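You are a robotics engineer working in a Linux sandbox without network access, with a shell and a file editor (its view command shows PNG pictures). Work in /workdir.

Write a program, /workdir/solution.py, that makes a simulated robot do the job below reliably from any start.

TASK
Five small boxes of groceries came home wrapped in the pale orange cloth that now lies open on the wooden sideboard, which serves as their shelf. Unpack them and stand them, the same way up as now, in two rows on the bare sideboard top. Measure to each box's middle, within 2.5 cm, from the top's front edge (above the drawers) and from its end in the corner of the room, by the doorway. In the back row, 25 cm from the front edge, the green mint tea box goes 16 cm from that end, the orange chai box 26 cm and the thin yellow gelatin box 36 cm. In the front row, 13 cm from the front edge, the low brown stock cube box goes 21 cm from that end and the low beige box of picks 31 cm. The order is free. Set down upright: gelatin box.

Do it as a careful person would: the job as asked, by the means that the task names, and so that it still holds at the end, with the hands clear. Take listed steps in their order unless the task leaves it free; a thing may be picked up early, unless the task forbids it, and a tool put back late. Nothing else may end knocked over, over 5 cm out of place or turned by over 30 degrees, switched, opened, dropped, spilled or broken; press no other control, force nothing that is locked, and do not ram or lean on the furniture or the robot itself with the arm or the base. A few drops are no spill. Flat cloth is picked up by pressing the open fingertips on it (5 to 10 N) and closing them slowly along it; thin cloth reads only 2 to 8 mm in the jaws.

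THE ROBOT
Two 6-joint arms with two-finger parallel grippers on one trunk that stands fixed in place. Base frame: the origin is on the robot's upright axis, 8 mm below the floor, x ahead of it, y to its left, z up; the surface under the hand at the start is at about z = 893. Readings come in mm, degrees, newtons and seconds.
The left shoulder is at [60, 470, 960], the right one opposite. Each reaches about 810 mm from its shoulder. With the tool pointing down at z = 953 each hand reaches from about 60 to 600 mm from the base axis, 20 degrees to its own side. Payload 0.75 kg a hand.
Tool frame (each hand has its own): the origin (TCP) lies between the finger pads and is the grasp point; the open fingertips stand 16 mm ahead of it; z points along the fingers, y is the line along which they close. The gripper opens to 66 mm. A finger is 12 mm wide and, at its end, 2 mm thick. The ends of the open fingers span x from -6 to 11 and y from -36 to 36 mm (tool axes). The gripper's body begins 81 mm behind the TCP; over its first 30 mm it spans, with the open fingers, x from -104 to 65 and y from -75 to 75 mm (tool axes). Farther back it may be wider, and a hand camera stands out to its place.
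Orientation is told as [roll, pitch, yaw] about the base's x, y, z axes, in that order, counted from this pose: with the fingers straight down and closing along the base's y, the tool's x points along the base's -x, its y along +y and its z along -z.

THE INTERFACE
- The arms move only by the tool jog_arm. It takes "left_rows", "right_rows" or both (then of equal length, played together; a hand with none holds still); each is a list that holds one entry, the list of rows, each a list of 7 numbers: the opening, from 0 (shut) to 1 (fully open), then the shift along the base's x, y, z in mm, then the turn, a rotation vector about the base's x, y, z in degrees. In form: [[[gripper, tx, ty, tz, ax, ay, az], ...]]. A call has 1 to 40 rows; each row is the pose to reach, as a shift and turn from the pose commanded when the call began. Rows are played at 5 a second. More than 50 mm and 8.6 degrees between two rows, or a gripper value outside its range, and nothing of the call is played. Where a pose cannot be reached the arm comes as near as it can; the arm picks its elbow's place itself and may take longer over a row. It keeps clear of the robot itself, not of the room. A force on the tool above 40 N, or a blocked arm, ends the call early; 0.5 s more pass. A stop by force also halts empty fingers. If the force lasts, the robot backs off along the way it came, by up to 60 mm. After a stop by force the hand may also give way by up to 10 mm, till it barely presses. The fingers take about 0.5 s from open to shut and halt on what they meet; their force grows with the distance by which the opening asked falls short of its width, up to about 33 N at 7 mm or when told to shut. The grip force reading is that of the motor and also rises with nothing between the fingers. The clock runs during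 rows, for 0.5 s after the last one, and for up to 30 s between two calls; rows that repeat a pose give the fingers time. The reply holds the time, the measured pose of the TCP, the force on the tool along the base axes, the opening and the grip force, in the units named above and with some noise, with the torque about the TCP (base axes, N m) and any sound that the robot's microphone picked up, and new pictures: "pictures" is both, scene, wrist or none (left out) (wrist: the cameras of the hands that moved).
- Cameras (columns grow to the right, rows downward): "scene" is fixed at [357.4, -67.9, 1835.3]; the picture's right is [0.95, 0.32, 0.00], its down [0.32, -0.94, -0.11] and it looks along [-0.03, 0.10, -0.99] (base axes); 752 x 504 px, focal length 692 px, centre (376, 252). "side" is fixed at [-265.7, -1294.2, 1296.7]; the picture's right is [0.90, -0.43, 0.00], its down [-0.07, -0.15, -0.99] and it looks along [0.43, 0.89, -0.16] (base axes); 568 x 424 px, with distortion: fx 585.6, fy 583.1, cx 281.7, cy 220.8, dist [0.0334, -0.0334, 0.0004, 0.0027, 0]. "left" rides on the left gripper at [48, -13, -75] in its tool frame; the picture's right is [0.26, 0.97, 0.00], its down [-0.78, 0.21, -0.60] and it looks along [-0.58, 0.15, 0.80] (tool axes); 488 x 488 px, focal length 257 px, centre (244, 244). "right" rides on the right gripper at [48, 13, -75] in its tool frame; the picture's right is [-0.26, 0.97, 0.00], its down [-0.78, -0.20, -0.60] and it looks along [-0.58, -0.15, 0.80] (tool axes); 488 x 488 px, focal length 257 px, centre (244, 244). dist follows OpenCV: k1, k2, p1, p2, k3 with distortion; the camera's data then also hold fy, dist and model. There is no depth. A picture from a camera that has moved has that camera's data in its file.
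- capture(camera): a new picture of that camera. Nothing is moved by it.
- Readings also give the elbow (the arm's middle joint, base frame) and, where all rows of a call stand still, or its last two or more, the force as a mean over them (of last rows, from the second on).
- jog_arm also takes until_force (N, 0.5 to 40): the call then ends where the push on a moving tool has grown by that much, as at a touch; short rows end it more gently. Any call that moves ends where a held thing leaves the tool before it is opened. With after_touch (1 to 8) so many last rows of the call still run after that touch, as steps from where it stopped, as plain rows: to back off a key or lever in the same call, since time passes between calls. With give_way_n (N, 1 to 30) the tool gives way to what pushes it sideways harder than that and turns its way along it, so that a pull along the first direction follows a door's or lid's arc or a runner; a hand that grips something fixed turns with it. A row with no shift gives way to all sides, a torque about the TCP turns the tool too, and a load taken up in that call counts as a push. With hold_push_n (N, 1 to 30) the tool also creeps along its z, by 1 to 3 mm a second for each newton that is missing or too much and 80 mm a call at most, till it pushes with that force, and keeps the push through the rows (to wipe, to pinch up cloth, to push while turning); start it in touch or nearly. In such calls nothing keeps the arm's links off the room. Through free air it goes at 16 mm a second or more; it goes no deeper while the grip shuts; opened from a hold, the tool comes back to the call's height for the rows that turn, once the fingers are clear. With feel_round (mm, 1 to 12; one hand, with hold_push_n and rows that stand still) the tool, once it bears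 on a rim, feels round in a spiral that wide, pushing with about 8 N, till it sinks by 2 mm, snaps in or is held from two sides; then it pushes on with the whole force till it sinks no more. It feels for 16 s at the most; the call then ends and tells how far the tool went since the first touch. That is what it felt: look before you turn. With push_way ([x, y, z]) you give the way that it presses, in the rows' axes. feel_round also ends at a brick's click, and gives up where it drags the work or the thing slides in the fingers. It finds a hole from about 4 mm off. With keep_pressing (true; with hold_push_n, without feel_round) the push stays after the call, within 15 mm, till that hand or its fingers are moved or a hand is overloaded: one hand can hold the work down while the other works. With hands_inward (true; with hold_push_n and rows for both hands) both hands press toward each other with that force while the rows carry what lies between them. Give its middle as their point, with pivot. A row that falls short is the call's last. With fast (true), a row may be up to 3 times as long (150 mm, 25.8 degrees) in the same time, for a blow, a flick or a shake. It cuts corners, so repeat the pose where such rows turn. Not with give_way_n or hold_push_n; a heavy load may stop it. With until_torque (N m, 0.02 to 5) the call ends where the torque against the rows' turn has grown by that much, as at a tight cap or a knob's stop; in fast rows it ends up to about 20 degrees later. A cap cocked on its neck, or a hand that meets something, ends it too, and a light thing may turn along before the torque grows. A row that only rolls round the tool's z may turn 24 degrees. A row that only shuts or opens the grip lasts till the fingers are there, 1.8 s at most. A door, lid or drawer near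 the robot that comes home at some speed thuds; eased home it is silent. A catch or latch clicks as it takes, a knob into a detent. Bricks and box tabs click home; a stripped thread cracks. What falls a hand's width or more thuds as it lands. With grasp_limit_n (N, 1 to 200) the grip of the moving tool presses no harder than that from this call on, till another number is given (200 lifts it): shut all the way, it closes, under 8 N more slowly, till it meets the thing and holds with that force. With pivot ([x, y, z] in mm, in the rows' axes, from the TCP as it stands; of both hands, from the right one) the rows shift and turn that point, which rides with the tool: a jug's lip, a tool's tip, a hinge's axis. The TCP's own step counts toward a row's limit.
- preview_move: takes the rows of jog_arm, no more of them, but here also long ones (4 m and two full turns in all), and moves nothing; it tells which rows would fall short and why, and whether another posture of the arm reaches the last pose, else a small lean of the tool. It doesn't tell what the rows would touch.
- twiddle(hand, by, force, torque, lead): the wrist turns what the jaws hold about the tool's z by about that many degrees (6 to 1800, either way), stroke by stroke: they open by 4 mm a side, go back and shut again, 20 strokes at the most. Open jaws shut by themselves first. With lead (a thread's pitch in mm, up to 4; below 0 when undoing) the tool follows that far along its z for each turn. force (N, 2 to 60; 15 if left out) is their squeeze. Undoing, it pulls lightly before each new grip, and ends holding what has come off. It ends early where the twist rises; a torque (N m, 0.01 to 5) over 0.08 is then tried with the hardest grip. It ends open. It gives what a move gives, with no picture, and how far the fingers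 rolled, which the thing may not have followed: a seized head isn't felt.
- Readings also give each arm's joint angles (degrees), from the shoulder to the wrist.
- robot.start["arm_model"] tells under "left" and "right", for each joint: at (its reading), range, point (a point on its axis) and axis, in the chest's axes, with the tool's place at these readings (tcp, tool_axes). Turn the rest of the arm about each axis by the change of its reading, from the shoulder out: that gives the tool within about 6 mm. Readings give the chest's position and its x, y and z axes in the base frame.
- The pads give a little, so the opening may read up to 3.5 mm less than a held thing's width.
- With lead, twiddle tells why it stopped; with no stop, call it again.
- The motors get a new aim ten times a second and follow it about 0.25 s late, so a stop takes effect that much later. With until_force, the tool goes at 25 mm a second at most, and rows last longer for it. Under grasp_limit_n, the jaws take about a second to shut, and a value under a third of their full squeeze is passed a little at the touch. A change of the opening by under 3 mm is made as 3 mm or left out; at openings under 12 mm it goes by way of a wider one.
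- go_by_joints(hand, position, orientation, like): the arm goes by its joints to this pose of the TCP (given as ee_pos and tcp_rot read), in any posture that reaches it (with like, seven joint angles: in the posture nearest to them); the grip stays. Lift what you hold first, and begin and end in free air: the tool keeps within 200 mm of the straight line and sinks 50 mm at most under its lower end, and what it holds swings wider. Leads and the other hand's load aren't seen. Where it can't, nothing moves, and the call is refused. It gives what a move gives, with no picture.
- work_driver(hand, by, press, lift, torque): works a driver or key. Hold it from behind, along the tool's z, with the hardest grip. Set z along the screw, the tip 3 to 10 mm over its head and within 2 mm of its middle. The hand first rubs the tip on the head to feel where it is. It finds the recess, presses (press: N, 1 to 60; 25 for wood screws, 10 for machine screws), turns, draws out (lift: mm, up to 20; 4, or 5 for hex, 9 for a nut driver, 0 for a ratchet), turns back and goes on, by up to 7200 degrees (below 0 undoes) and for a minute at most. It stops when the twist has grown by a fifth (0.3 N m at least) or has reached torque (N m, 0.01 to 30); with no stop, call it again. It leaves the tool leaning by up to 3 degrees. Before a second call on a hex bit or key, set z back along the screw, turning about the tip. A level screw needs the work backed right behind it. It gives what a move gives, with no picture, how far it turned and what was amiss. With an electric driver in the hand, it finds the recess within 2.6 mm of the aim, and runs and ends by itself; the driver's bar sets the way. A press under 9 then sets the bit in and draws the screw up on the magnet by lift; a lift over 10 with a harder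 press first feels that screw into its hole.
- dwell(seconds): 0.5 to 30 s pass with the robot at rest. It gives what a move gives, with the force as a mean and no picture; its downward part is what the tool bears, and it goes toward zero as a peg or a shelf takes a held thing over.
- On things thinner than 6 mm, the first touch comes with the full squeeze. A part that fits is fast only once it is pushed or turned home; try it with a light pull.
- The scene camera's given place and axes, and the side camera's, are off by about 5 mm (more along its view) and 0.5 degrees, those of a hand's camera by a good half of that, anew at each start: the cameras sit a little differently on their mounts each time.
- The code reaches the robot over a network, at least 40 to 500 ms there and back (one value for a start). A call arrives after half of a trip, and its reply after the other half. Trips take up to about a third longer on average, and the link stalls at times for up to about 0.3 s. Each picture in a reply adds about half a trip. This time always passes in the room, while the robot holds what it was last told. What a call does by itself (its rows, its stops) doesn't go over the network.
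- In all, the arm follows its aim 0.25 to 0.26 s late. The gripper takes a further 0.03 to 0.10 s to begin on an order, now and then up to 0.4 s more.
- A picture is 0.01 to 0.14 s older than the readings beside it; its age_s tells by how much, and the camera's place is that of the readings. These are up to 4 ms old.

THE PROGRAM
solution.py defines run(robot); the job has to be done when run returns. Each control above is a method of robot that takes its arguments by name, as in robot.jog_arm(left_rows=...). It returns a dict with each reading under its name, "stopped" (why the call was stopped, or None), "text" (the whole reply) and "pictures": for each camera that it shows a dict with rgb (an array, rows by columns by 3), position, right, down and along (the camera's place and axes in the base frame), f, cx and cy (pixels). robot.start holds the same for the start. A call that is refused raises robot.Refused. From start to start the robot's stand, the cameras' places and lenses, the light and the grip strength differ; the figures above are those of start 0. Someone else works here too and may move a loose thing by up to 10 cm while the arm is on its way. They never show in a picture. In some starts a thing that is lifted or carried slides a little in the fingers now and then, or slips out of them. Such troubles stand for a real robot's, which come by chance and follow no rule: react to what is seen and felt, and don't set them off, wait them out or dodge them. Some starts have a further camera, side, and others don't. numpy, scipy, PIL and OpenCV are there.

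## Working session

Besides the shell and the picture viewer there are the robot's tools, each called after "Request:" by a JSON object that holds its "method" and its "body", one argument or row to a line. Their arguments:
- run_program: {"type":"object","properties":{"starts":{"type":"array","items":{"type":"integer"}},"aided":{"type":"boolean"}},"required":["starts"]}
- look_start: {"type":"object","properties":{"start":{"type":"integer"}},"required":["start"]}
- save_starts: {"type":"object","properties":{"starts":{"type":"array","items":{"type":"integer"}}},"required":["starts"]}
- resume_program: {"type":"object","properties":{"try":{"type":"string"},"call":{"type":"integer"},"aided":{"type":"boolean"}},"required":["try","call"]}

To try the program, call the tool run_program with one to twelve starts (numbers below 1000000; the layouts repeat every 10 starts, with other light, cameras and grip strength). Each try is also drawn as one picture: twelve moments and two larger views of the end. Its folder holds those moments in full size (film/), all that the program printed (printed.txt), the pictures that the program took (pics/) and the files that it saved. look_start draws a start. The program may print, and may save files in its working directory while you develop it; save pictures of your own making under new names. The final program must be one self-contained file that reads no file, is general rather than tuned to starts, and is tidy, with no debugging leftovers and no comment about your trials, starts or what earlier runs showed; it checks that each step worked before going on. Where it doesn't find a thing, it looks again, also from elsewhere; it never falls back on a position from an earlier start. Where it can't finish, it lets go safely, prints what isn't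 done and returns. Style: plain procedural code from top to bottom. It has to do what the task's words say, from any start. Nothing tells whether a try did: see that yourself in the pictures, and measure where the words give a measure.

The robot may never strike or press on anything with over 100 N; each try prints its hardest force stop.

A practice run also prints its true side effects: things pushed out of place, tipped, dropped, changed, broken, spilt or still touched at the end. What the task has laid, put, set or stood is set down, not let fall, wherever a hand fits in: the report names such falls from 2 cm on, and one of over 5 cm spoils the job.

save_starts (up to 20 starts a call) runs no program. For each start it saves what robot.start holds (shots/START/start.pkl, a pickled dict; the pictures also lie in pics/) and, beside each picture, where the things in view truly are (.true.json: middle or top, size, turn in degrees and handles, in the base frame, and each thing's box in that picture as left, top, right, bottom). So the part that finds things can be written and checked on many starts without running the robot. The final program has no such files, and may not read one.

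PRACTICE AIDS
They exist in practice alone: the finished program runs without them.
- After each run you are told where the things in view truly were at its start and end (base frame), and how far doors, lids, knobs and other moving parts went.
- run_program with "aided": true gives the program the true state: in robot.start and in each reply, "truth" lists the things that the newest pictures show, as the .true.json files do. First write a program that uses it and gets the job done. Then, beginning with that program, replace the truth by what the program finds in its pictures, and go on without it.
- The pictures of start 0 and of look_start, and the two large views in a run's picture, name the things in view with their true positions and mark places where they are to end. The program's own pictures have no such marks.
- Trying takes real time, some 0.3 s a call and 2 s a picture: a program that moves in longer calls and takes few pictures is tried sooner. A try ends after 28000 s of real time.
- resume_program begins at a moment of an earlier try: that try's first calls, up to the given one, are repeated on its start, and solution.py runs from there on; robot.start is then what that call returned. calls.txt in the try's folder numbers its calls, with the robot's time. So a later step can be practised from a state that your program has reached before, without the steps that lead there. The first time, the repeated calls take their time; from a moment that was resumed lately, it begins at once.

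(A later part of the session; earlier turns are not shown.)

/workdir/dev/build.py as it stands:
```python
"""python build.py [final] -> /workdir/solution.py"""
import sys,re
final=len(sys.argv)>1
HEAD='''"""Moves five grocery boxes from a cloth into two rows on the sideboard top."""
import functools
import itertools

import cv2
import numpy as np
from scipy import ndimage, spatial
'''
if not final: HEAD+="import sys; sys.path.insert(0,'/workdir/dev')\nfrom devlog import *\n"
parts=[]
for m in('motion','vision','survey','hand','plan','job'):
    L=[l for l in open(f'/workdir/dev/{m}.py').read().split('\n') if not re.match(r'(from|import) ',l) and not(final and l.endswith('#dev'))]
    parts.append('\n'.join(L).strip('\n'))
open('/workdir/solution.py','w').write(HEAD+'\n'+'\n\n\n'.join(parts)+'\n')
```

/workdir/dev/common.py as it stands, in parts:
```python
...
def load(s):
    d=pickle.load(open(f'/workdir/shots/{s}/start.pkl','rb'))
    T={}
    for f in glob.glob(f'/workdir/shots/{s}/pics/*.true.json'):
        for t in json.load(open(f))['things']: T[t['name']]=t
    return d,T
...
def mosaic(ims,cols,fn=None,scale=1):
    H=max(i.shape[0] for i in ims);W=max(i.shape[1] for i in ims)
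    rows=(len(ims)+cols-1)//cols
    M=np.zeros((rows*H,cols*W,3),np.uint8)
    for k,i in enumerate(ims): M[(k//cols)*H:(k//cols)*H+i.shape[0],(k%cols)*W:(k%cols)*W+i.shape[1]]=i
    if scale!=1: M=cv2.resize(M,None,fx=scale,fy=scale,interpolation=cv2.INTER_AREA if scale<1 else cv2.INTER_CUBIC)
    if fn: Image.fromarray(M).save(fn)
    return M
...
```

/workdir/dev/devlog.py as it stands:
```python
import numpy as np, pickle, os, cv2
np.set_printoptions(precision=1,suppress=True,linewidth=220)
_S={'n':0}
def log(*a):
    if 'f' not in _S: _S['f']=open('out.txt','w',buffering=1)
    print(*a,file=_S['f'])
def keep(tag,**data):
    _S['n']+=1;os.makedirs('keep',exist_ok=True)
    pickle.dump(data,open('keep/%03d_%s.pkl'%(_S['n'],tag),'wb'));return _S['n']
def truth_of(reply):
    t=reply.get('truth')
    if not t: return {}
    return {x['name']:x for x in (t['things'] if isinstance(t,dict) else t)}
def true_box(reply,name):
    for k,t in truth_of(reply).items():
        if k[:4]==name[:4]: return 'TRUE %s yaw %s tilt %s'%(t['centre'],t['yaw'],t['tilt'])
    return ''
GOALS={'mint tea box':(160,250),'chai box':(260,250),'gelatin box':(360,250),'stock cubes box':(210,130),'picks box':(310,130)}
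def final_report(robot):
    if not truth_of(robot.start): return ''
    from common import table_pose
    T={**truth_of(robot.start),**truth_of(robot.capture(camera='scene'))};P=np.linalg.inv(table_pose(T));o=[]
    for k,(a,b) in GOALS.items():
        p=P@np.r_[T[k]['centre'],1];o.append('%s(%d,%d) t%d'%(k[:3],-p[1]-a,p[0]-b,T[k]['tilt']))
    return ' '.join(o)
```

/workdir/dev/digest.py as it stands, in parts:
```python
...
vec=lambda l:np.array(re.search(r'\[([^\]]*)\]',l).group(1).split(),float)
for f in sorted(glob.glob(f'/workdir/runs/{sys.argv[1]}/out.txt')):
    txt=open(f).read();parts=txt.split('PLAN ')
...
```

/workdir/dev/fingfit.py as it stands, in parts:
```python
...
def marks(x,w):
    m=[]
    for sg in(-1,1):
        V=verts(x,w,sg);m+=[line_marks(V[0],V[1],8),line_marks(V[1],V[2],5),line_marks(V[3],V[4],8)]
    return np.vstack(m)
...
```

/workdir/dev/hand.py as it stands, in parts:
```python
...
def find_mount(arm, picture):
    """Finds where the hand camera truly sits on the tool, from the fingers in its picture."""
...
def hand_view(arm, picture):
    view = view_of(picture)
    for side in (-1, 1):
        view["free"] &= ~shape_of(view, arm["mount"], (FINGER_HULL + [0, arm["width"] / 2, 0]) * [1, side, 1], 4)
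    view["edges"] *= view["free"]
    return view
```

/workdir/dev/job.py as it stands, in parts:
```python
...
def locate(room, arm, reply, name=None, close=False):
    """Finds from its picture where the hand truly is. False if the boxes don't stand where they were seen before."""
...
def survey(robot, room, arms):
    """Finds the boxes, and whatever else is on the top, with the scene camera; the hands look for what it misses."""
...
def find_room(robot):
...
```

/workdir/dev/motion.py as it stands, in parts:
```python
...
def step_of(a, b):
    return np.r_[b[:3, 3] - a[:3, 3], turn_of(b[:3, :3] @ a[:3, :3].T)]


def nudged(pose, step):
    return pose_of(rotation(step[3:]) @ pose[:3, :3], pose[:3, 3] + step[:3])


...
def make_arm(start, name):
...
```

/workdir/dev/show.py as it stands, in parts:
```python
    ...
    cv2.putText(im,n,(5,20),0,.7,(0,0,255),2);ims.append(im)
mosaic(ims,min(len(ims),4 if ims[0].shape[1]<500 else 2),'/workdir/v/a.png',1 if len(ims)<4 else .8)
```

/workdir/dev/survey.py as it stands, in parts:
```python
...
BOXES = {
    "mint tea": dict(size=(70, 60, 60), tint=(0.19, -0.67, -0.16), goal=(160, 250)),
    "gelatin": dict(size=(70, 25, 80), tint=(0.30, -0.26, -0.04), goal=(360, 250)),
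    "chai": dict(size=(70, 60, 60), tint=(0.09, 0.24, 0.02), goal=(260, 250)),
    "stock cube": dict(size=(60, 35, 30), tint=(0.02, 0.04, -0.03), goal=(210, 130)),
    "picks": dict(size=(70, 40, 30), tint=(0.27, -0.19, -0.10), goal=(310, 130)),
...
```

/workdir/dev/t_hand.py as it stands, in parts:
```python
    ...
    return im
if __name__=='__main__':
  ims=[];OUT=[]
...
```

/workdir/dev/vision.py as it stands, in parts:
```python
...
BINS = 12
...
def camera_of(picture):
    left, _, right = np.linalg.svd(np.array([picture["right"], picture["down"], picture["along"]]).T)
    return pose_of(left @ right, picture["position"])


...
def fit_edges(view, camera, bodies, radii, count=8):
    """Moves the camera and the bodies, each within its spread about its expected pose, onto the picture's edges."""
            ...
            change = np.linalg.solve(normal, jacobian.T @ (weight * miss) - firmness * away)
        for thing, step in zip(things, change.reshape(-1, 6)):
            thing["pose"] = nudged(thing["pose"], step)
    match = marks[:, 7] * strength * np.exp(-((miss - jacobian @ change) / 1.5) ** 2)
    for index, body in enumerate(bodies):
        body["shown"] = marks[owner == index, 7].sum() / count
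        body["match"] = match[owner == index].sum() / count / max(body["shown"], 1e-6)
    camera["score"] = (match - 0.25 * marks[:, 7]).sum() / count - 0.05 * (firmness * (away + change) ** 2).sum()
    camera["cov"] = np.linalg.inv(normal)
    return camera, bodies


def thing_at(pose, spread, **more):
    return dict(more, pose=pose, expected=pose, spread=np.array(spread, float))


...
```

Request:
{"method": "run_program", "body": {
  "starts": [32,33,34],
  "aided": false
}}

```text
start 32: the program ran to its end; ended at 302 s after 108 calls; force stops 0; side effects: none; picture: runs/011_start32/film.png
truly, at the start (base frame, mm): mint tea box middle [376.0, 85.0, 923.0], turned 92.0 degrees; sideboard top top [456.0, -114.0, 888.0], turned -88.0 degrees; chai box middle [381.0, -55.0, 923.0], turned 92.0 degrees; gelatin box middle [496.0, 90.0, 933.0], turned 92.0 degrees; stock cubes box middle [501.0, -50.0, 908.0], turned 92.0 degrees; picks box middle [448.0, 18.0, 908.0], turned 92.0 degrees; microfibre cloth middle [448.0, 18.0, 891.0], its own corners [[564.0, -76.0, 891.0], [544.0, 128.0, 892.0], [339.0, 108.0, 891.0], [359.0, -95.0, 891.0]], 100% lying open; batteries drawer middle [399.0, -9.0, 754.0], slid to 0.0 (shut 0.0, open 260.0); key dish middle [462.0, -284.0, 906.0], turned 92.0 degrees; bulbs drawer middle [407.0, -223.0, 754.0], slid to 0.0 (shut 0.0, open 260.0); matches drawer middle [391.0, 206.0, 754.0], slid to 0.0 (shut 0.0, open 260.0); tealights drawer middle [383.0, 420.0, 754.0], slid to 0.0 (shut 0.0, open 260.0)
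truly, at the end (base frame, mm): mint tea box middle [510.0, 401.0, 918.0], turned 92.0 degrees; sideboard top top [456.0, -114.0, 888.0], turned -88.0 degrees; chai box middle [513.0, 301.0, 918.0], turned 92.0 degrees; gelatin box middle [513.0, 199.0, 928.0], turned 92.0 degrees; stock cubes box middle [394.0, 350.0, 903.0], turned 92.0 degrees; picks box middle [393.0, 249.0, 903.0], turned 92.0 degrees; air fryer temperature dial middle [306.0, -585.0, 1118.0], turned to 0.0 degrees (shut 0.0, open 270.0); key dish middle [462.0, -284.0, 906.0], turned 92.0 degrees; microfibre cloth middle [448.0, 18.0, 891.0], its own corners [[564.0, -76.0, 891.0], [544.0, 127.0, 892.0], [339.0, 108.0, 892.0], [359.0, -95.0, 892.0]], 100% lying open; matches drawer middle [391.0, 206.0, 754.0], slid to 0.0 (shut 0.0, open 260.0)
truly, parts that move: batteries drawer slides from 0 (shut) to 260 (open) mm: 0 at the start, 0 to 0 on the way, 0 at the end; bulbs drawer slides from 0 (shut) to 260 (open) mm: 0 at the start, 0 to 0 on the way, 0 at the end; matches drawer slides from 0 (shut) to 260 (open) mm: 0 at the start, 0 to 0 on the way, 0 at the end; tealights drawer slides from 0 (shut) to 260 (open) mm: 0 at the start, 0 to 0 on the way, 0 at the end; pegs drawer slides from 0 (shut) to 260 (open) mm: 0 at the start, 0 to 0 on the way, 0 at the end; stamps drawer slides from 0 (shut) to 260 (open) mm: 0 at the start, 0 to 0 on the way, 0 at the end; keys drawer slides from 0 (shut) to 260 (open) mm: 0 at the start, 0 to 0 on the way, 0 at the end; air fryer temperature dial turns from 0 (shut) to 270 (open) degrees: 0 at the start, 0 to 0 on the way, 0 at the end

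start 33: the program ran to its end; ended at 338 s after 126 calls; force stops 0; side effects: none; picture: runs/011_start33/film.png
truly, at the start (base frame, mm): mint tea box middle [418.0, 63.0, 923.0], turned 93.0 degrees; sideboard top top [500.0, -135.0, 888.0], turned -87.0 degrees; chai box middle [424.0, -77.0, 923.0], turned 93.0 degrees; gelatin box middle [538.0, 68.0, 933.0], turned 93.0 degrees; stock cubes box middle [544.0, -71.0, 908.0], turned 93.0 degrees; picks box middle [491.0, -4.0, 908.0], turned 93.0 degrees; microfibre cloth middle [491.0, -4.0, 891.0], its own corners [[608.0, -96.0, 891.0], [586.0, 107.0, 892.0], [381.0, 86.0, 891.0], [403.0, -118.0, 891.0]], 100% lying open; matches drawer middle [431.0, 184.0, 754.0], slid to 0.0 (shut 0.0, open 260.0); batteries drawer middle [441.0, -31.0, 754.0], slid to 0.0 (shut 0.0, open 260.0); tealights drawer middle [421.0, 398.0, 754.0], slid to 0.0 (shut 0.0, open 260.0); key dish middle [508.0, -305.0, 906.0], turned 93.0 degrees; bulbs drawer middle [452.0, -245.0, 754.0], slid to 0.0 (shut 0.0, open 260.0)
truly, at the end (base frame, mm): mint tea box middle [548.0, 375.0, 918.0], turned 93.0 degrees; sideboard top top [500.0, -135.0, 888.0], turned -87.0 degrees; chai box middle [552.0, 274.0, 918.0], turned 92.0 degrees; gelatin box middle [554.0, 179.0, 928.0], turned 93.0 degrees; stock cubes box middle [428.0, 319.0, 903.0], turned 93.0 degrees; picks box middle [433.0, 221.0, 903.0], turned 94.0 degrees; key dish middle [508.0, -305.0, 906.0], turned 93.0 degrees
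truly, parts that move: matches drawer slides from 0 (shut) to 260 (open) mm: 0 at the start, 0 to 0 on the way, 0 at the end; batteries drawer slides from 0 (shut) to 260 (open) mm: 0 at the start, 0 to 0 on the way, 0 at the end; tealights drawer slides from 0 (shut) to 260 (open) mm: 0 at the start, 0 to 0 on the way, 0 at the end; bulbs drawer slides from 0 (shut) to 260 (open) mm: 0 at the start, 0 to 0 on the way, 0 at the end; pegs drawer slides from 0 (shut) to 260 (open) mm: 0 at the start, 0 to 0 on the way, 0 at the end; stamps drawer slides from 0 (shut) to 260 (open) mm: 0 at the start, 0 to 0 on the way, 0 at the end; keys drawer slides from 0 (shut) to 260 (open) mm: 0 at the start, 0 to 0 on the way, 0 at the end; air fryer temperature dial turns from 0 (shut) to 270 (open) degrees: 0 at the start, 0 to 0 on the way, 0 at the end

start 34: the program ran to its end; ended at 583 s after 219 calls; force stops 0; side effects: none; picture: runs/011_start34/film.png
truly, at the start (base frame, mm): mint tea box middle [400.0, 70.0, 928.0], turned 93.0 degrees; sideboard top top [482.0, -128.0, 893.0], turned -87.0 degrees; chai box middle [407.0, -70.0, 928.0], turned 93.0 degrees; gelatin box middle [520.0, 76.0, 938.0], turned 93.0 degrees; stock cubes box middle [527.0, -64.0, 913.0], turned 93.0 degrees; picks box middle [473.0, 4.0, 913.0], turned 93.0 degrees; microfibre cloth middle [473.0, 3.0, 896.0], its own corners [[590.0, -89.0, 896.0], [569.0, 114.0, 897.0], [364.0, 93.0, 896.0], [385.0, -110.0, 896.0]], 100% lying open; batteries drawer middle [424.0, -23.0, 760.0], slid to 0.0 (shut 0.0, open 260.0); key dish middle [490.0, -298.0, 911.0], turned 93.0 degrees; matches drawer middle [414.0, 191.0, 760.0], slid to 0.0 (shut 0.0, open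 260.0); tealights drawer middle [404.0, 405.0, 760.0], slid to 0.0 (shut 0.0, open 260.0); bulbs drawer middle [434.0, -238.0, 760.0], slid to 0.0 (shut 0.0, open 260.0)
truly, at the end (base frame, mm): mint tea box middle [533.0, 381.0, 923.0], turned 93.0 degrees; sideboard top top [482.0, -128.0, 893.0], turned -87.0 degrees; chai box middle [536.0, 283.0, 923.0], turned 93.0 degrees; gelatin box middle [537.0, 185.0, 933.0], turned 94.0 degrees; stock cubes box middle [377.0, -56.0, 912.0], turned 92.0 degrees; picks box middle [473.0, 4.0, 913.0], turned 93.0 degrees; air fryer temperature dial middle [337.0, -600.0, 1124.0], turned to 0.0 degrees (shut 0.0, open 270.0); key dish middle [490.0, -298.0, 911.0], turned 93.0 degrees
truly, parts that move: batteries drawer slides from 0 (shut) to 260 (open) mm: 0 at the start, 0 to 0 on the way, 0 at the end; matches drawer slides from 0 (shut) to 260 (open) mm: 0 at the start, 0 to 0 on the way, 0 at the end; tealights drawer slides from 0 (shut) to 260 (open) mm: 0 at the start, 0 to 0 on the way, 0 at the end; bulbs drawer slides from 0 (shut) to 260 (open) mm: 0 at the start, 0 to 0 on the way, 0 at the end; pegs drawer slides from 0 (shut) to 260 (open) mm: 0 at the start, 0 to 0 on the way, 0 at the end; stamps drawer slides from 0 (shut) to 260 (open) mm: 0 at the start, 0 to 0 on the way, 0 at the end; keys drawer slides from 0 (shut) to 260 (open) mm: 0 at the start, 0 to 0 on the way, 0 at the end; air fryer temperature dial turns from 0 (shut) to 270 (open) degrees: 0 at the start, 0 to 0 on the way, 0 at the end
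chai box: it was not where the fingers went for it; looking again
stock cube box: it was not where the fingers went for it; looking again
stock cube box: it was not where the fingers went for it; looking again
stock cube box: it was not where the fingers went for it; looking again
stock cube box: it was not where the fingers went for it; looking again
stock cube box: it was not where the fingers went for it; looking again
stock cube box: it was not where the fingers went for it; looking again
stock cube box: it was not where the fingers went for it; looking again
stock cube box: it was not where the fingers went for it; looking again
stock cube box: it was not where the fingers went for it; looking again
stock cube box: it was not where the fingers went for it; looking again
stock cube box: it was not where the fingers went for it; looking again
stock cube box: it was not where the fingers went for it; looking again
stock cube box: it was not where the fingers went for it; looking again
stock cube box: it was not where the fingers went for it; looking again
stock cube box: it was not where the fingers went for it; looking again
stock cube box: it was not where the fingers went for it; looking again
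stock cube box: it was not where the fingers went for it; looking again
not done: the stock cube box could not be brought to its place
not done: the picks box could not be brought to its place
```

View /workdir/runs/011_start34/film.png

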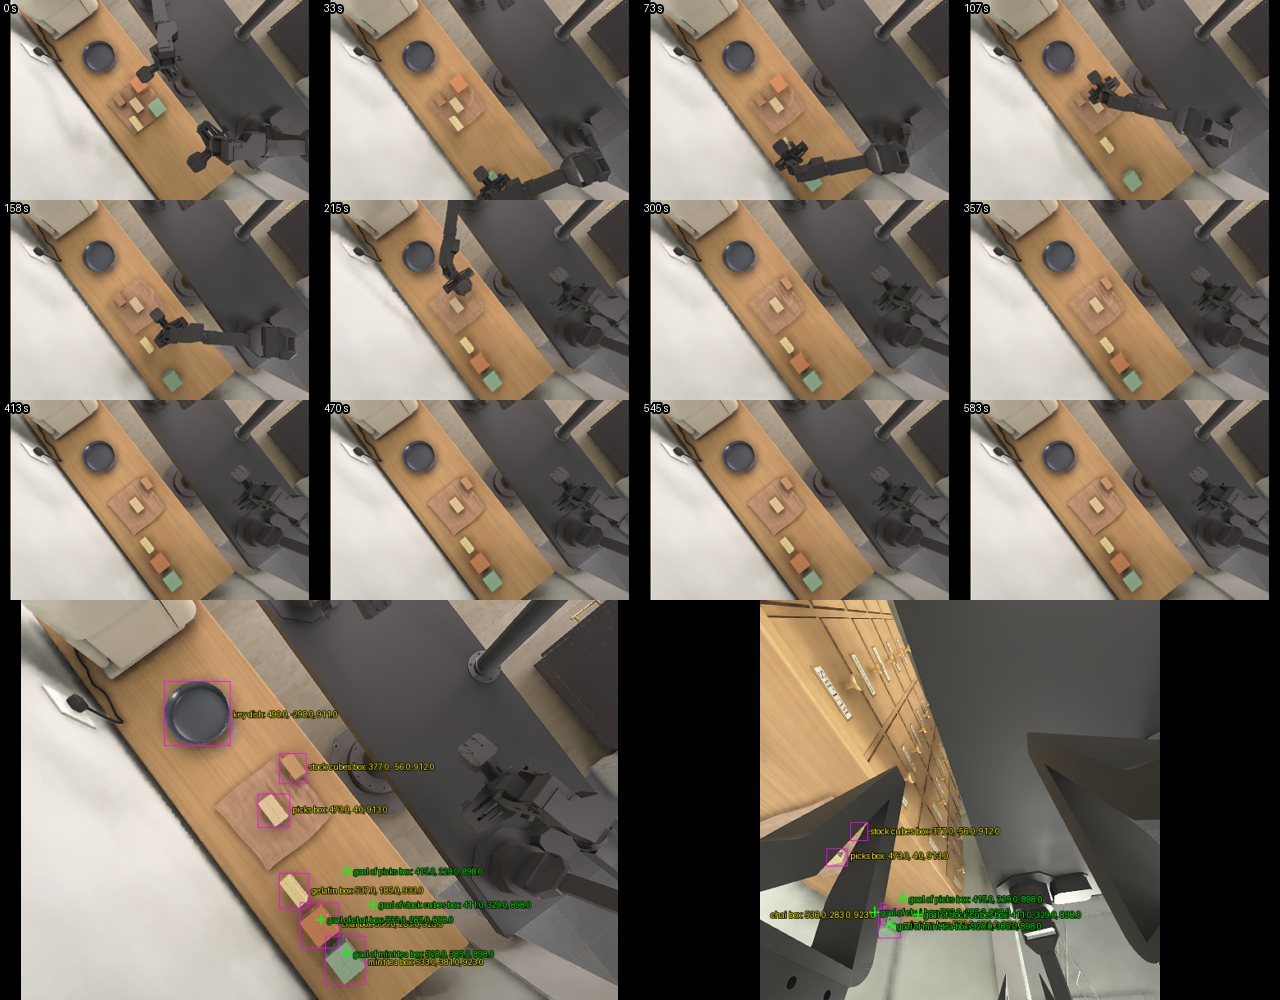

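```bash
cd /workdir/dev; cp ../solution.py ../fallback_v1.py; python build.py; ls ../runs/011_start34 ../runs/011_start34/pics | head -30; head -20 ../runs/011_start34/calls.txt | cut -c1-200
```

```text
../runs/011_start34:
calls.txt
film
film.png
pics
printed.txt
solution.py

../runs/011_start34/pics:
000_left.json
000_left.png
000_right.json
000_right.png
000_scene.json
000_scene.png
000_side.json
000_side.png
004_scene.json
004_scene.png
005_scene.json
005_scene.png
006_left.json
006_left.png
008_left.json
008_left.png
009_left.json
009_left.png
012_left.json
012_left.png
013_left.json
1 4.4 s jog_arm
2 8.9 s jog_arm
3 9.1 s capture
4 10.6 s capture
5 16.1 s jog_arm
6 19.1 s jog_arm
7 22.0 s jog_arm
8 24.5 s jog_arm
9 26.1 s jog_arm
10 33.0 s jog_arm
11 36.0 s jog_arm
12 38.3 s jog_arm
13 40.0 s jog_arm
14 41.2 s jog_arm
15 43.3 s jog_arm
16 45.1 s jog_arm
17 49.6 s jog_arm
18 49.8 s capture
19 55.8 s jog_arm
20 58.4 s jog_arm
```

Request:
{"method": "run_program", "body": {
  "starts": [34],
  "aided": true
}}

```text
start 34: the program ran to its end; ended at 303 s after 112 calls; force stops 0; side effects: none; picture: runs/012_start34/film.png
truly, at the start (base frame, mm): mint tea box middle [400.0, 70.0, 928.0], turned 93.0 degrees; sideboard top top [482.0, -128.0, 893.0], turned -87.0 degrees; chai box middle [407.0, -70.0, 928.0], turned 93.0 degrees; gelatin box middle [520.0, 76.0, 938.0], turned 93.0 degrees; stock cubes box middle [527.0, -64.0, 913.0], turned 93.0 degrees; picks box middle [473.0, 4.0, 913.0], turned 93.0 degrees; microfibre cloth middle [473.0, 3.0, 896.0], its own corners [[590.0, -89.0, 896.0], [569.0, 114.0, 897.0], [364.0, 93.0, 896.0], [385.0, -110.0, 896.0]], 100% lying open; batteries drawer middle [424.0, -23.0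, 760.0], slid to 0.0 (shut 0.0, open 260.0); key dish middle [490.0, -298.0, 911.0], turned 93.0 degrees; matches drawer middle [414.0, 191.0, 760.0], slid to 0.0 (shut 0.0, open 260.0); tealights drawer middle [404.0, 405.0, 760.0], slid to 0.0 (shut 0.0, open 260.0); bulbs drawer middle [434.0, -238.0, 760.0], slid to 0.0 (shut 0.0, open 260.0)
truly, at the end (base frame, mm): mint tea box middle [532.0, 383.0, 923.0], turned 93.0 degrees; sideboard top top [482.0, -128.0, 893.0], turned -87.0 degrees; chai box middle [535.0, 287.0, 923.0], turned 93.0 degrees; gelatin box middle [537.0, 183.0, 933.0], turned 94.0 degrees; stock cubes box middle [419.0, 329.0, 908.0], turned 94.0 degrees; picks box middle [420.0, 228.0, 908.0], turned 92.0 degrees; key dish middle [490.0, -298.0, 911.0], turned 93.0 degrees; air fryer temperature dial middle [337.0, -600.0, 1124.0], turned to 0.0 degrees (shut 0.0, open 270.0)
truly, parts that move: batteries drawer slides from 0 (shut) to 260 (open) mm: 0 at the start, 0 to 0 on the way, 0 at the end; matches drawer slides from 0 (shut) to 260 (open) mm: 0 at the start, 0 to 0 on the way, 0 at the end; tealights drawer slides from 0 (shut) to 260 (open) mm: 0 at the start, 0 to 0 on the way, 0 at the end; bulbs drawer slides from 0 (shut) to 260 (open) mm: 0 at the start, 0 to 0 on the way, 0 at the end; pegs drawer slides from 0 (shut) to 260 (open) mm: 0 at the start, 0 to 0 on the way, 0 at the end; stamps drawer slides from 0 (shut) to 260 (open) mm: 0 at the start, 0 to 0 on the way, 0 at the end; keys drawer slides from 0 (shut) to 260 (open) mm: 0 at the start, 0 to 0 on the way, 0 at the end; air fryer temperature dial turns from 0 (shut) to 270 (open) degrees: 0 at the start, 0 to 0 on the way, 0 at the end
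chai box: it was not where the fingers went for it; looking again
```

```bash
cd /workdir/dev; ls ../runs/011_start34/pics/*.png | xargs -n1 basename | tr '\n' ' '; cat ../runs/011_start34/pics/006_left.json; sed -n 66,100p ../runs/011_start34/calls.txt | tr '\n' ';'; python digest.py '012*' v
```

```text
000_left.png 000_right.png 000_scene.png 000_side.png 004_scene.png 005_scene.png 006_left.png 008_left.png 009_left.png 012_left.png 013_left.png 015_left.png 016_left.png 022_left.png 025_scene.png 026_left.png 028_left.png 029_left.png 032_left.png 034_left.png 035_left.png 037_left.png 042_left.png 045_scene.png 046_left.png 048_left.png 049_left.png 050_left.png 052_left.png 053_left.png 054_left.png 057_left.png 058_left.png 060_left.png 061_left.png 066_left.png 069_scene.png 070_left.png 071_left.png 075_left.png 078_scene.png 079_left.png 080_left.png 082_left.png 084_left.png 085_left.png 087_left.png 088_left.png 089_left.png 094_left.png 097_scene.png 098_right.png 099_right.png 100_right.png 103_right.png 104_right.png 105_right.png 107_right.png 111_right.png 114_scene.png 115_right.png 116_right.png 117_right.png 120_right.png 121_right.png 122_right.png 123_right.png 128_right.png 130_scene.png 131_left.png 132_left.png 135_left.png 138_scene.png 139_left.png 140_left.png 143_left.png 146_scene.png 147_left.png 148_left.png 151_left.png 154_scene.png 155_left.png 156_left.png 159_left.png 162_scene.png 163_left.png 164_left.png 167_left.png 170_scene.png 171_left.png 172_left.png 175_left.png 177_scene.png 178_left.png 179_left.png 182_left.png 184_scene.png 185_left.png 186_left.png 189_left.png 191_scene.png 192_left.png 193_left.png 196_left.png 198_scene.png 199_left.png 200_left.png 203_left.png 205_scene.png 206_left.png 207_left.png 210_left.png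 212_scene.png 213_left.png 214_left.png 217_left.png 219_scene.png 220_left.png 221_left.png 224_left.png 226_scene.png 227_left.png 228_left.png 231_left.png 233_scene.png 234_left.png 235_left.png 238_left.png 240_scene.png 241_left.png 242_left.png 245_left.png 247_scene.png 248_left.png 249_left.png 252_left.png 254_scene.png {"position": [391.3, 119.0, 1098.7], "right": [0.9559, 0.2935, -0.0002], "down": [0.2398, -0.7806, 0.5771], "along": [0.1693, -0.5518, -0.8166], "f": 256.9, "cx": 244.0, "cy": 244.0, "age_s": 0.041}66 177.5 s jog_arm;67 179.2 s jog_arm;68 180.5 s jog_arm;69 182.7 s jog_arm;70 184.5 s jog_arm;71 188.7 s jog_arm;72 189.0 s capture;73 195.0 s jog_arm;74 198.4 s jog_arm;75 201.1 s jog_arm;76 204.5 s jog_arm;77 206.4 s jog_arm;78 210.3 s jog_arm;79 214.6 s jog_arm;80 216.8 s jog_arm;81 218.5 s jog_arm;82 219.8 s jog_arm;83 222.0 s jog_arm;84 223.9 s jog_arm;85 227.6 s jog_arm;86 227.9 s capture;87 233.4 s jog_arm;88 236.7 s jog_arm;89 239.3 s jog_arm;90 243.2 s jog_arm;91 244.7 s jog_arm;92 247.2 s jog_arm;93 250.1 s jog_arm;94 252.3 s jog_arm;95 254.0 s jog_arm;96 255.4 s jog_arm;97 257.6 s jog_arm;98 259.4 s jog_arm;99 263.0 s jog_arm;100 263.3 s capture;012_start34 8 moves F34 cha 0.57/0.57 sto 0.47/0.30 FINAL min(2,9) t0 cha(-1,7) t0 gel(2,3) t0 sto(0,13) t0 pic(1,9) t0
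    mint tea left lean 0  near [np.float64(1.6), np.float64(0.2)] g [ 0.7 -0.1 -2. ] c [ 0.5  0.4 -3.9] held 0.7:0,-0° 0.7:0,0° 0.7:-0,0° 0.7:-1,-0° down [np.float64(0.6), np.float64(0.5)]
    gelatin left lean 30  near [np.float64(-2.1)] g [-4.1  0.1 -2.5] c [-4.   1.3 -7.4] held 0.6:0,-0° 0.6:0,-0° 0.6:-1,-1° 0.6:-1,1° down [np.float64(0.5), np.float64(0.3)]
    chai left lean 35  near [np.float64(-1.3), np.float64(-0.6)] g [ 2.  -1.5 -1.1] c [ 0.2 -1.7 -0.8] held 0.6:-0,0° 0.7:0,-0° 0.6:-0,0° 0.7:-0,-0° down [np.float64(-3.3), np.float64(-2.6)]
    chai left lean 0  near [] g c held  down [] TROUBLE it was not where the fingers went for it
    chai left lean 0  near [np.float64(0.3)] g [ 1.5 -2.3 -2.2] c [ 1.5 -2.4 -3.4] held 0.7:0,-0° 0.7:-0,0° 0.7:0,-0° 0.7:-0,0° 0.7:-3,-0° down [np.float64(1.2), np.float64(0.9)]
    stock cube right lean 35  near [np.float64(1.1)] g [ 2.3 -0.   5.1] c [4.  0.8 2.1] held 0.7:-1,-0° 0.6:-0,-0° 0.7:0,1° 0.7:-0,-1° down [np.float64(-0.9), np.float64(-2.5)]
    stock cube left lean 15  near [np.float64(-0.8)] g [-1.3  1.2 -0.9] c [-0.4  2.5 -6.3] held 0.7:-0,1° 0.7:-0,-0° 0.6:-1,-0° 0.6:-1,0° down [np.float64(-0.2), np.float64(-0.1)]
    picks left lean 30  near [np.float64(-5.3), np.float64(0.1)] g [-0.2 -0.6 -1.6] c [-2.2 -1.1 -1.4] held 0.7:-1,0° 0.6:0,-0° 0.7:0,-0° 0.7:-1,1° down [np.float64(-1.9), np.float64(-1.9)]
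```

```bash
cd /workdir/dev; cat > pics.py <<'E'
"""python pics.py RUN name... -> v/a.png"""
import sys
from common import *
run=glob.glob(f'/workdir/runs/{sys.argv[1]}')[0];ims=[]
for n in sys.argv[2:]:
    im=np.array(Image.open(glob.glob(f'{run}/pics/{int(n):03d}_*.png')[0]).convert('RGB'));cv2.putText(im,n,(5,20),0,.7,(0,0,255),2);ims.append(im[:,:488] if im.shape[1]>500 and len(sys.argv)>4 else im)
mosaic(ims,min(len(ims),4),'/workdir/v/a.png',1 if len(ims)<4 else .75)
E
python pics.py 011_start34 111 114 115 128 130 131 132 135
```

```text
(no output)
```

View /workdir/v/a.png

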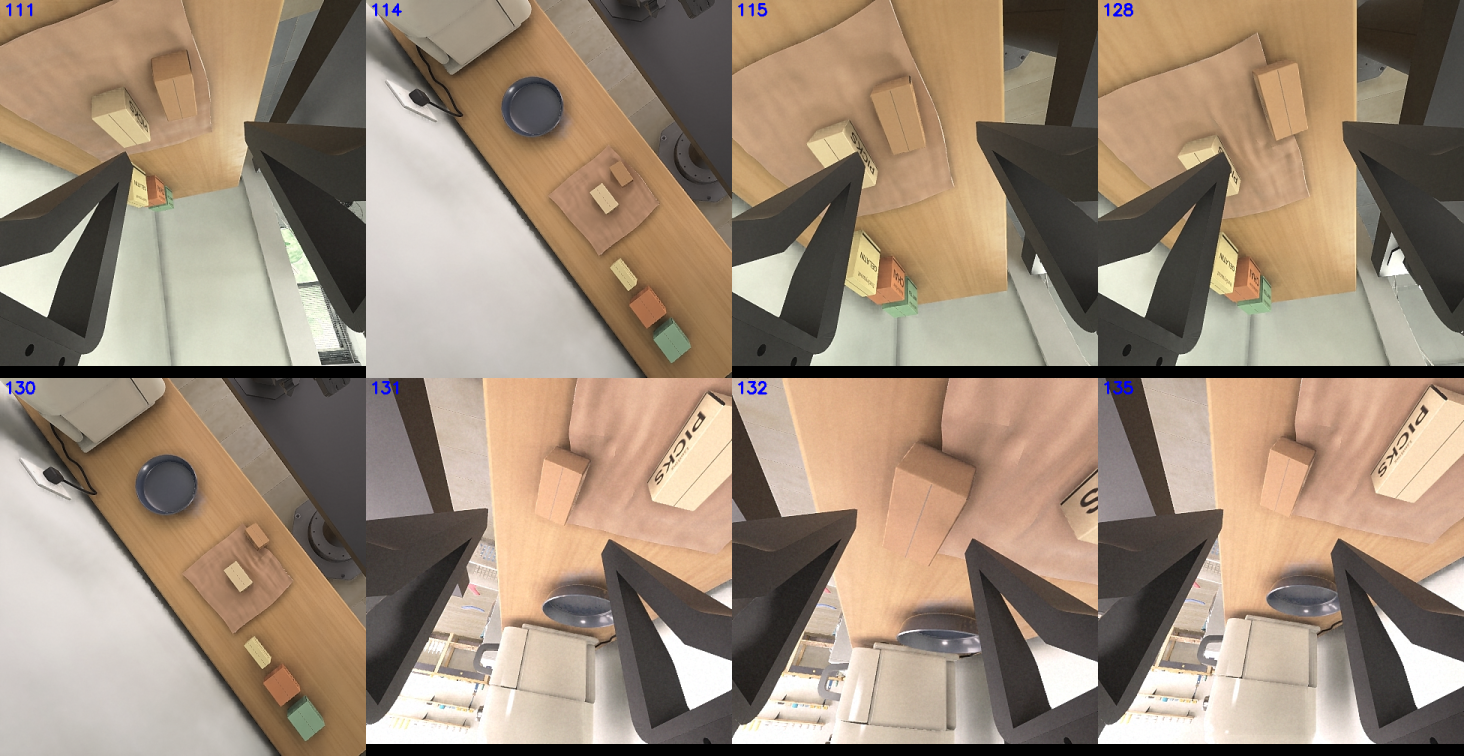

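```bash
cd /workdir/dev; cat >> common.py <<'E'
def pic(run,n):
    f=glob.glob(f'/workdir/runs/{run}/pics/{n}*.png')[0] if isinstance(n,str) else glob.glob(f'/workdir/runs/{run}/pics/{n:03d}_*.png')[0]
    return dict(json.load(open(f[:-4]+'.json')),rgb=np.array(Image.open(f).convert('RGB')))
E
cat > t_34.py <<'E'
import devlog
devlog.log=lambda *a:print(*a); devlog.keep=lambda *a,**k:0
from common import *
from job import *
import job
R='011_start34'
class Rb:
    def capture(s,camera): return dict(pictures=dict(scene=pic(R,s.n)))
rb=Rb();rb.n=4;room=find_room(rb)
d,T=load(4);arm=make_arm(d,'left');told=np.linalg.inv(arm['tool'])@camera_of(d['pictures']['left'])
def at(n,w): p=pic(R,n);arm['tool']=camera_of(p)@np.linalg.inv(told);arm['width']=w;return dict(pictures=dict(left=p))
find_mount(arm,at('000_left',65.9)['pictures']['left'])
rb.n=130;survey(rb,room,[])
o=job.fit_edges
def fe(*a,**k):
    r=o(*a,**k);print('score',r[0]['score']);return r
job.fit_edges=fe
print(locate(room,arm,at(131,61),'stock cube'));print(locate(room,arm,at(132,61),'stock cube',close=True))
E
python t_34.py
```

```text
MOUNT left 0.88 [ 2.7  0.3  0.5  0.2  0.1 -0.3]
SURVEY 0 end 524.7005688973848 unseen [] 
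      gelatin [ 249.7 -361. ] 91 m0.71/0.16 
      picks [ 177.7 -539.5] 91 m0.61/0.00 
      mint tea [ 255.5 -163.8] 90 m0.58/0.00 
      chai [ 253.1 -261.8] 90 m0.53/0.11 
      stock cube [  74.3 -594.2] 87 m0.47/0.24
  LOOK 0 err [-1.1  7.3 -0.5 -1.8  3.6  2.9] gel 0.00/0 pic 0.70/5 min 0.00/0 cha 0.00/0 sto 0.40/8 top 0.57/2
True
score 1.2245528349720622
  LOOK 0 err [-1.2  6.2 -1.6 -1.5  3.9  3.5] gel 0.00/0 pic 0.58/1 min 0.00/0 cha 0.00/0 sto 0.31/8 top 0.59/1
False
```

```bash
cd /workdir/dev; python pics.py 011_start34 117 120 121 122 123 103 104 107; python - <<'E'
from common import *
for n in (100,103,104,105,107,117,120,121,122,123): p=pic('011_start34',n);print(n,p['position'],p['along'])
E
```

```text
100 [524.0, -145.4, 959.4] [0.0785, 0.9294, -0.3606]
103 [521.4, -142.4, 998.1] [0.0915, 0.9171, -0.3878]
104 [389.6, -107.4, 1022.0] [0.1068, 0.9383, -0.3287]
105 [392.7, -106.7, 956.8] [0.0815, 0.9373, -0.3389]
107 [393.3, -106.0, 953.1] [0.0773, 0.9372, -0.3402]
117 [394.8, -79.5, 994.4] [0.1481, 0.6147, -0.7747]
120 [394.5, -78.5, 1019.4] [0.156, 0.5925, -0.7903]
121 [375.1, -110.0, 1022.5] [0.1034, 0.6078, -0.7874]
122 [376.2, -110.1, 995.2] [0.1057, 0.6088, -0.7863]
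123 [375.5, -109.8, 991.8] [0.1044, 0.6121, -0.7839]
```

View /workdir/v/a.png

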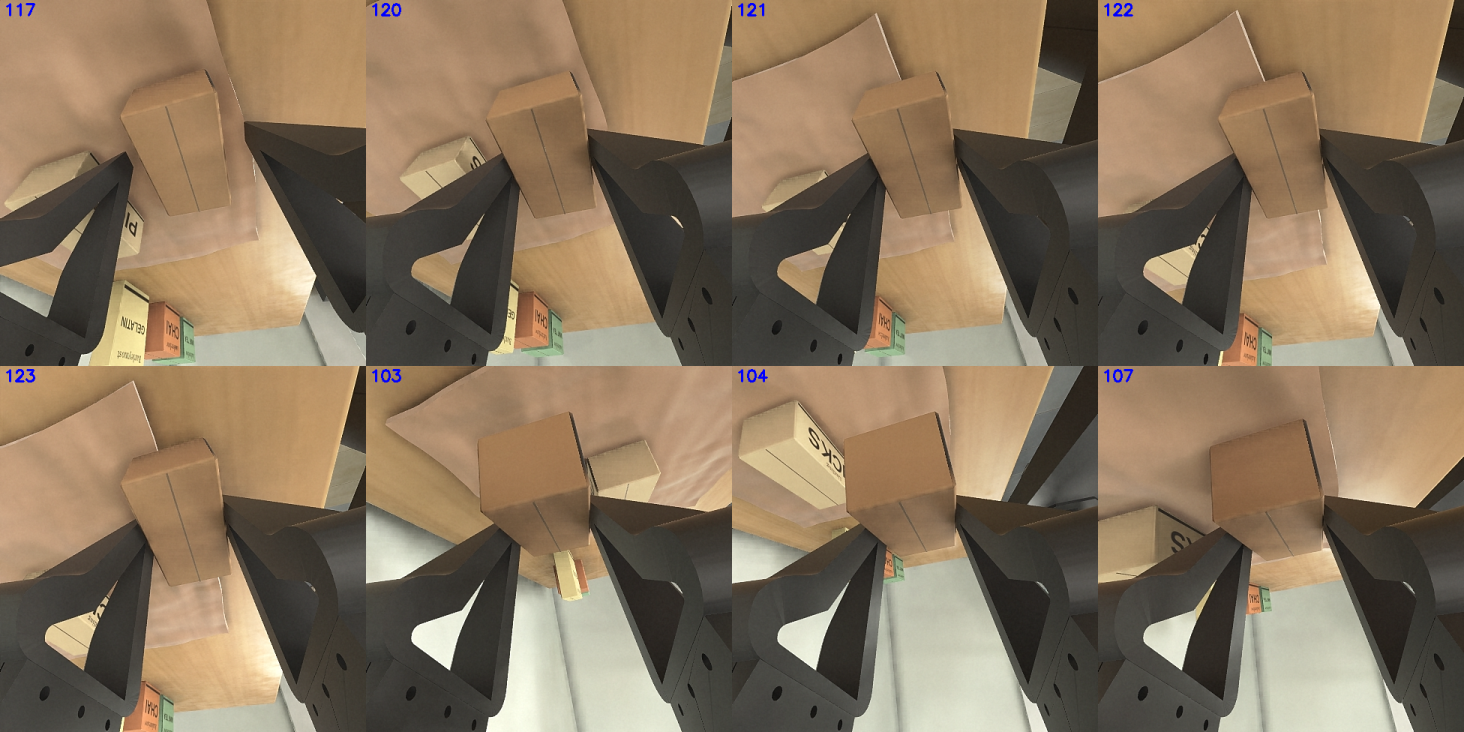

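```bash
cd /workdir/dev; nproc; cat > t_match.py <<'E'
# match of the target box where it is, and of the same box supposed to stand elsewhere
import sys,re
from common import *
import vision
from hand import *
from multiprocessing import Pool
def items():
    for f in sorted(glob.glob('/workdir/runs/0*/out.txt')):
        if int(f.split('/')[-2][:3])<9: continue
        for part in open(f).read().split('PLAN ')[1:]:
            name=re.match(r'(.*?) (left|right)',part).group(1)
            if 'TROUBLE' in part: continue
            for n in re.findall(r'LOOK (\d+)',part): yield f[:-7]+'keep/%03d_look.pkl'%int(n),name
def one(a):
    cv2.setNumThreads(1)
    f,name=a;d=pickle.load(open(f,'rb'));v=hand_view(d,d['picture']);out=[]
    e=v['edges'];half0=np.repeat([0.05,0.025],BINS).astype(np.float32)[:,None,None];peaks=half0*e/(1-e)
    b=[b for b in d['bodies'] if b.get('name')==name][0]
    noise=[np.percentile(peaks[k][v['free']],75) for k in (3,15)]
    for hs in (1,.6,.35):
        rng=np.random.default_rng(1)
        v['edges']=peaks/(peaks+half0*np.float32(hs));r=[]
        for k in range(5):
            t=rng.uniform(0,6.28);off=rng.uniform(25,60)*np.array([np.cos(t),np.sin(t),0,0,0,0])*(k>0)
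            bb=thing_at(nudged(b['pose'],off),[2.5,2.5,2.5,2,2,2.5],size=b['size'])
            c,(x,)=fit_edges(v,thing_at(d['camera'],[3,3,3,1,1,1]),[bb],(12,9,6,4,3,2.5,2),12)
            r.append(x['match'] if x['shown']>5 or k==0 else np.nan)
        out.append(r)
    return name,noise,out,f
if __name__=='__main__':
    R=Pool().map(one,list(items()));pickle.dump(R,open('/tmp/m.pkl','wb'))
    print('noise',np.percentile([r[1] for r in R],[0,10,50,90,100],axis=0).T*1000)
    np.set_printoptions(precision=2)
    for name in BOXES:
        A=np.array([r[2] for r in R if r[0]==name])
        for k in range(3): print(name,len(A),k,'true',np.percentile(A[:,k,0],[0,5,50]),'false',np.nanpercentile(A[:,k,1:],[50,90,99,100]))
E
time OMP_NUM_THREADS=1 OPENBLAS_NUM_THREADS=1 python t_match.py
```

```text
2
noise [[1.5 1.8 2.7 4.4 5.6]
 [0.4 0.5 0.7 1.7 2.1]]
mint tea 56 0 true [0.69 0.71 0.77] false [0.14 0.37 0.5  0.51]
mint tea 56 1 true [0.73 0.75 0.83] false [0.16 0.4  0.48 0.56]
mint tea 56 2 true [0.76 0.78 0.86] false [0.19 0.39 0.47 0.53]
gelatin 51 0 true [0.57 0.6  0.74] false [0.25 0.36 0.5  0.54]
gelatin 51 1 true [0.62 0.66 0.79] false [0.29 0.42 0.56 0.6 ]
gelatin 51 2 true [0.66 0.69 0.83] false [0.33 0.46 0.6  0.65]
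chai 98 0 true [0.57 0.62 0.68] false [0.15 0.32 0.42 0.44]
chai 98 1 true [0.63 0.69 0.75] false [0.19 0.36 0.46 0.51]
chai 98 2 true [0.68 0.75 0.81] false [0.23 0.4  0.52 0.57]
stock cube 103 0 true [0.46 0.5  0.62] false [0.15 0.24 0.32 0.33]
stock cube 103 1 true [0.5  0.58 0.7 ] false [0.19 0.29 0.37 0.39]
stock cube 103 2 true [0.56 0.65 0.76] false [0.23 0.34 0.43 0.48]
picks 63 0 true [0.61 0.62 0.7 ] false [0.23 0.36 0.42 0.46]
picks 63 1 true [0.67 0.68 0.78] false [0.25 0.4  0.45 0.51]
picks 63 2 true [0.72 0.74 0.83] false [0.29 0.45 0.51 0.54]
real	2m11.370s
user	4m8.891s
sys	0m7.129s
```

```bash
cd /workdir/dev; python - <<'E'
s=open('vision.py').read()
s=s.replace('''    camera["cov"] = np.linalg.inv(normal)\n''','''    camera["raw"] = np.c_[owner, marks[:, 6:8], strength, miss - jacobian @ change], (firmness * (away + change) ** 2).sum()  #dev\n''')
open('vision.py','w').write(s)
E
cat > t_match2.py <<'E'
from t_match import *
def one(a):
    cv2.setNumThreads(1)
    f,name=a;d=pickle.load(open(f,'rb')) if isinstance(f,str) else f;v=hand_view(d,d['picture']);out=[]
    e=v['edges'];half0=np.repeat([0.05,0.025],BINS).astype(np.float32)[:,None,None];peaks=half0*e/(1-e)
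    b=[b for b in d['bodies'] if b.get('name')==name][0]
    for hs in (1,.5):
        rng=np.random.default_rng(abs(hash(str(f)[:60]))%1000)
        v['edges']=peaks/(peaks+half0*np.float32(hs));r=[]
        for k in range(5):
            t=rng.uniform(0,6.28);off=rng.uniform(20,70)*np.array([np.cos(t),np.sin(t),0,0,0,0]) if k else rng.normal(0,1.5,6)*[1,1,1,.3,.3,.3]
            bb=thing_at(nudged(b['pose'],off),[2.5,2.5,2.5,2,2,2.5],size=b['size'])
            c,(x,)=fit_edges(v,thing_at(d['camera'],[3,3,3,1,1,1]),[bb],(12,9,6,4,3,2.5,2),12)
            err=step_of(np.linalg.inv(d['camera'])@b['pose'],np.linalg.inv(c['pose'])@x['pose'])
            r.append((x['shown'],c['raw'],err))
        out.append(r)
    return name,out,f if isinstance(f,str) else '34'
def extra():
    import devlog,job
    K=[];job.log=lambda *a:0;job.keep=lambda t,**k:K.append(k) if t=='look' else 0
    R='011_start34'
    class Rb:
        def capture(s,camera): return dict(pictures=dict(scene=pic(R,s.n)))
    rb=Rb();rb.n=4;room=job.find_room(rb)
    d,T=load(4);arm=make_arm(d,'left');told=np.linalg.inv(arm['tool'])@camera_of(d['pictures']['left'])
    def at(n,w): p=pic(R,n);arm['tool']=camera_of(p)@np.linalg.inv(told);arm['width']=w;return dict(pictures=dict(left=p))
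    find_mount(arm,at('000_left',65.9)['pictures']['left'])
    rb.n=130;job.survey(rb,room,[])
    job.locate(room,arm,at(131,61),'stock cube');job.locate(room,arm,at(132,61),'stock cube',close=True)
    return [(k,'stock cube') for k in K]
if __name__=='__main__':
    I=list(items());P=Pool();R=P.map(one,I+extra());pickle.dump(R,open('/tmp/m2.pkl','wb'))
E
time OMP_NUM_THREADS=1 OPENBLAS_NUM_THREADS=1 python t_match2.py
cat > /tmp/an.py <<'E'
import pickle,numpy as np
np.set_printoptions(precision=2,suppress=True,linewidth=200)
R=pickle.load(open('/tmp/m2.pkl','rb'))
def st(raw,h,sig,lam):
    m,chi=raw;s=m[:,3];s=s/(s+h*(1-s));return (m[:,2]*s*np.exp(-(m[:,4]/sig)**2)).sum()/max(m[:,2].sum(),1e-6)-lam*chi
for k in (0,1):
  print('true fit err',np.percentile([np.linalg.norm(r[1][k][0][2][:3]) for r in R],[50,90,99,100]),'chi true',np.percentile([r[1][k][0][1][1] for r in R],[50,99]),'false',np.percentile([x[1][1] for r in R for x in r[1][k][1:]],[10,50,90]))
  for h,sig,lam in((1,1.5,0),(.35,1.5,0),(.15,1.5,0),(.35,1,0),(.35,2.5,0),(.15,2.5,0)):
    T=np.array([st(r[1][k][0][1],h,sig,lam) for r in R]);F=np.array([(st(x[1],h,sig,lam),t) for r,t in zip(R,T) for x in r[1][k][1:] if x[0]>5 and np.linalg.norm(x[2][:3])>8])
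    ratio=[b/a for a,b,r,q in zip(T,T[1:],R,R[1:]) if r[0]==q[0] and r[2][:30]==q[2][:30]]
    print(k,h,sig,'true',np.percentile(T[:-2],[0,2,50]),'34:',T[-2:],'false',np.percentile(F[:,0],[50,90,97,99,100]),'ratio',np.percentile(ratio,[0,1]),np.percentile(F[:,0]/F[:,1],[90,99,100]))
E
python /tmp/an.py
```

```text
true fit err [0.11 1.12 3.75 4.95] chi true [0.38 3.15] false [0.11 0.72 2.62]
0 1 1.5 true [0.26 0.5  0.68] 34: [0.42 0.32] false [0.17 0.31 0.38 0.44 0.56] ratio [0.39 0.68] [0.45 0.66 1.32]
0 0.35 1.5 true [0.34 0.64 0.81] 34: [0.56 0.43] false [0.24 0.41 0.47 0.53 0.62] ratio [0.43 0.71] [0.5  0.7  1.24]
0 0.15 1.5 true [0.39 0.7  0.86] 34: [0.62 0.49] false [0.31 0.46 0.54 0.59 0.66] ratio [0.47 0.71] [0.54 0.74 1.2 ]
0 0.35 1 true [0.28 0.55 0.76] 34: [0.51 0.36] false [0.2  0.36 0.43 0.49 0.56] ratio [0.41 0.68] [0.47 0.7  1.25]
0 0.35 2.5 true [0.4  0.71 0.85] 34: [0.61 0.5 ] false [0.29 0.45 0.52 0.57 0.68] ratio [0.47 0.76] [0.53 0.7  1.28]
0 0.15 2.5 true [0.47 0.78 0.91] 34: [0.69 0.57] false [0.37 0.52 0.59 0.64 0.73] ratio [0.52 0.79] [0.58 0.75 1.22]
true fit err [0.12 1.17 3.91 6.27] chi true [0.39 3.27] false [0.15 0.8  2.79]
1 1 1.5 true [0.21 0.6  0.77] 34: [0.51 0.36] false [0.21 0.37 0.43 0.49 0.6 ] ratio [0.28 0.69] [0.48 0.65 1.5 ]
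1 0.35 1.5 true [0.28 0.7  0.86] 34: [0.61 0.42] false [0.3  0.45 0.51 0.57 0.67] ratio [0.34 0.72] [0.53 0.71 1.37]
1 0.15 1.5 true [0.33 0.73 0.89] 34: [0.65 0.46] false [0.36 0.51 0.58 0.62 0.71] ratio [0.39 0.74] [0.58 0.77 1.31]
1 0.35 1 true [0.24 0.61 0.79] 34: [0.56 0.34] false [0.25 0.4  0.46 0.53 0.61] ratio [0.33 0.68] [0.5  0.71 1.31]
1 0.35 2.5 true [0.34 0.78 0.9 ] 34: [0.67 0.52] false [0.35 0.5  0.57 0.62 0.72] ratio [0.38 0.78] [0.57 0.73 1.35]
1 0.15 2.5 true [0.41 0.82 0.93] 34: [0.72 0.57] false [0.44 0.58 0.65 0.69 0.77] ratio [0.44 0.79] [0.63 0.79 1.29]
real	2m0.602s
user	3m46.954s
sys	0m4.920s
```

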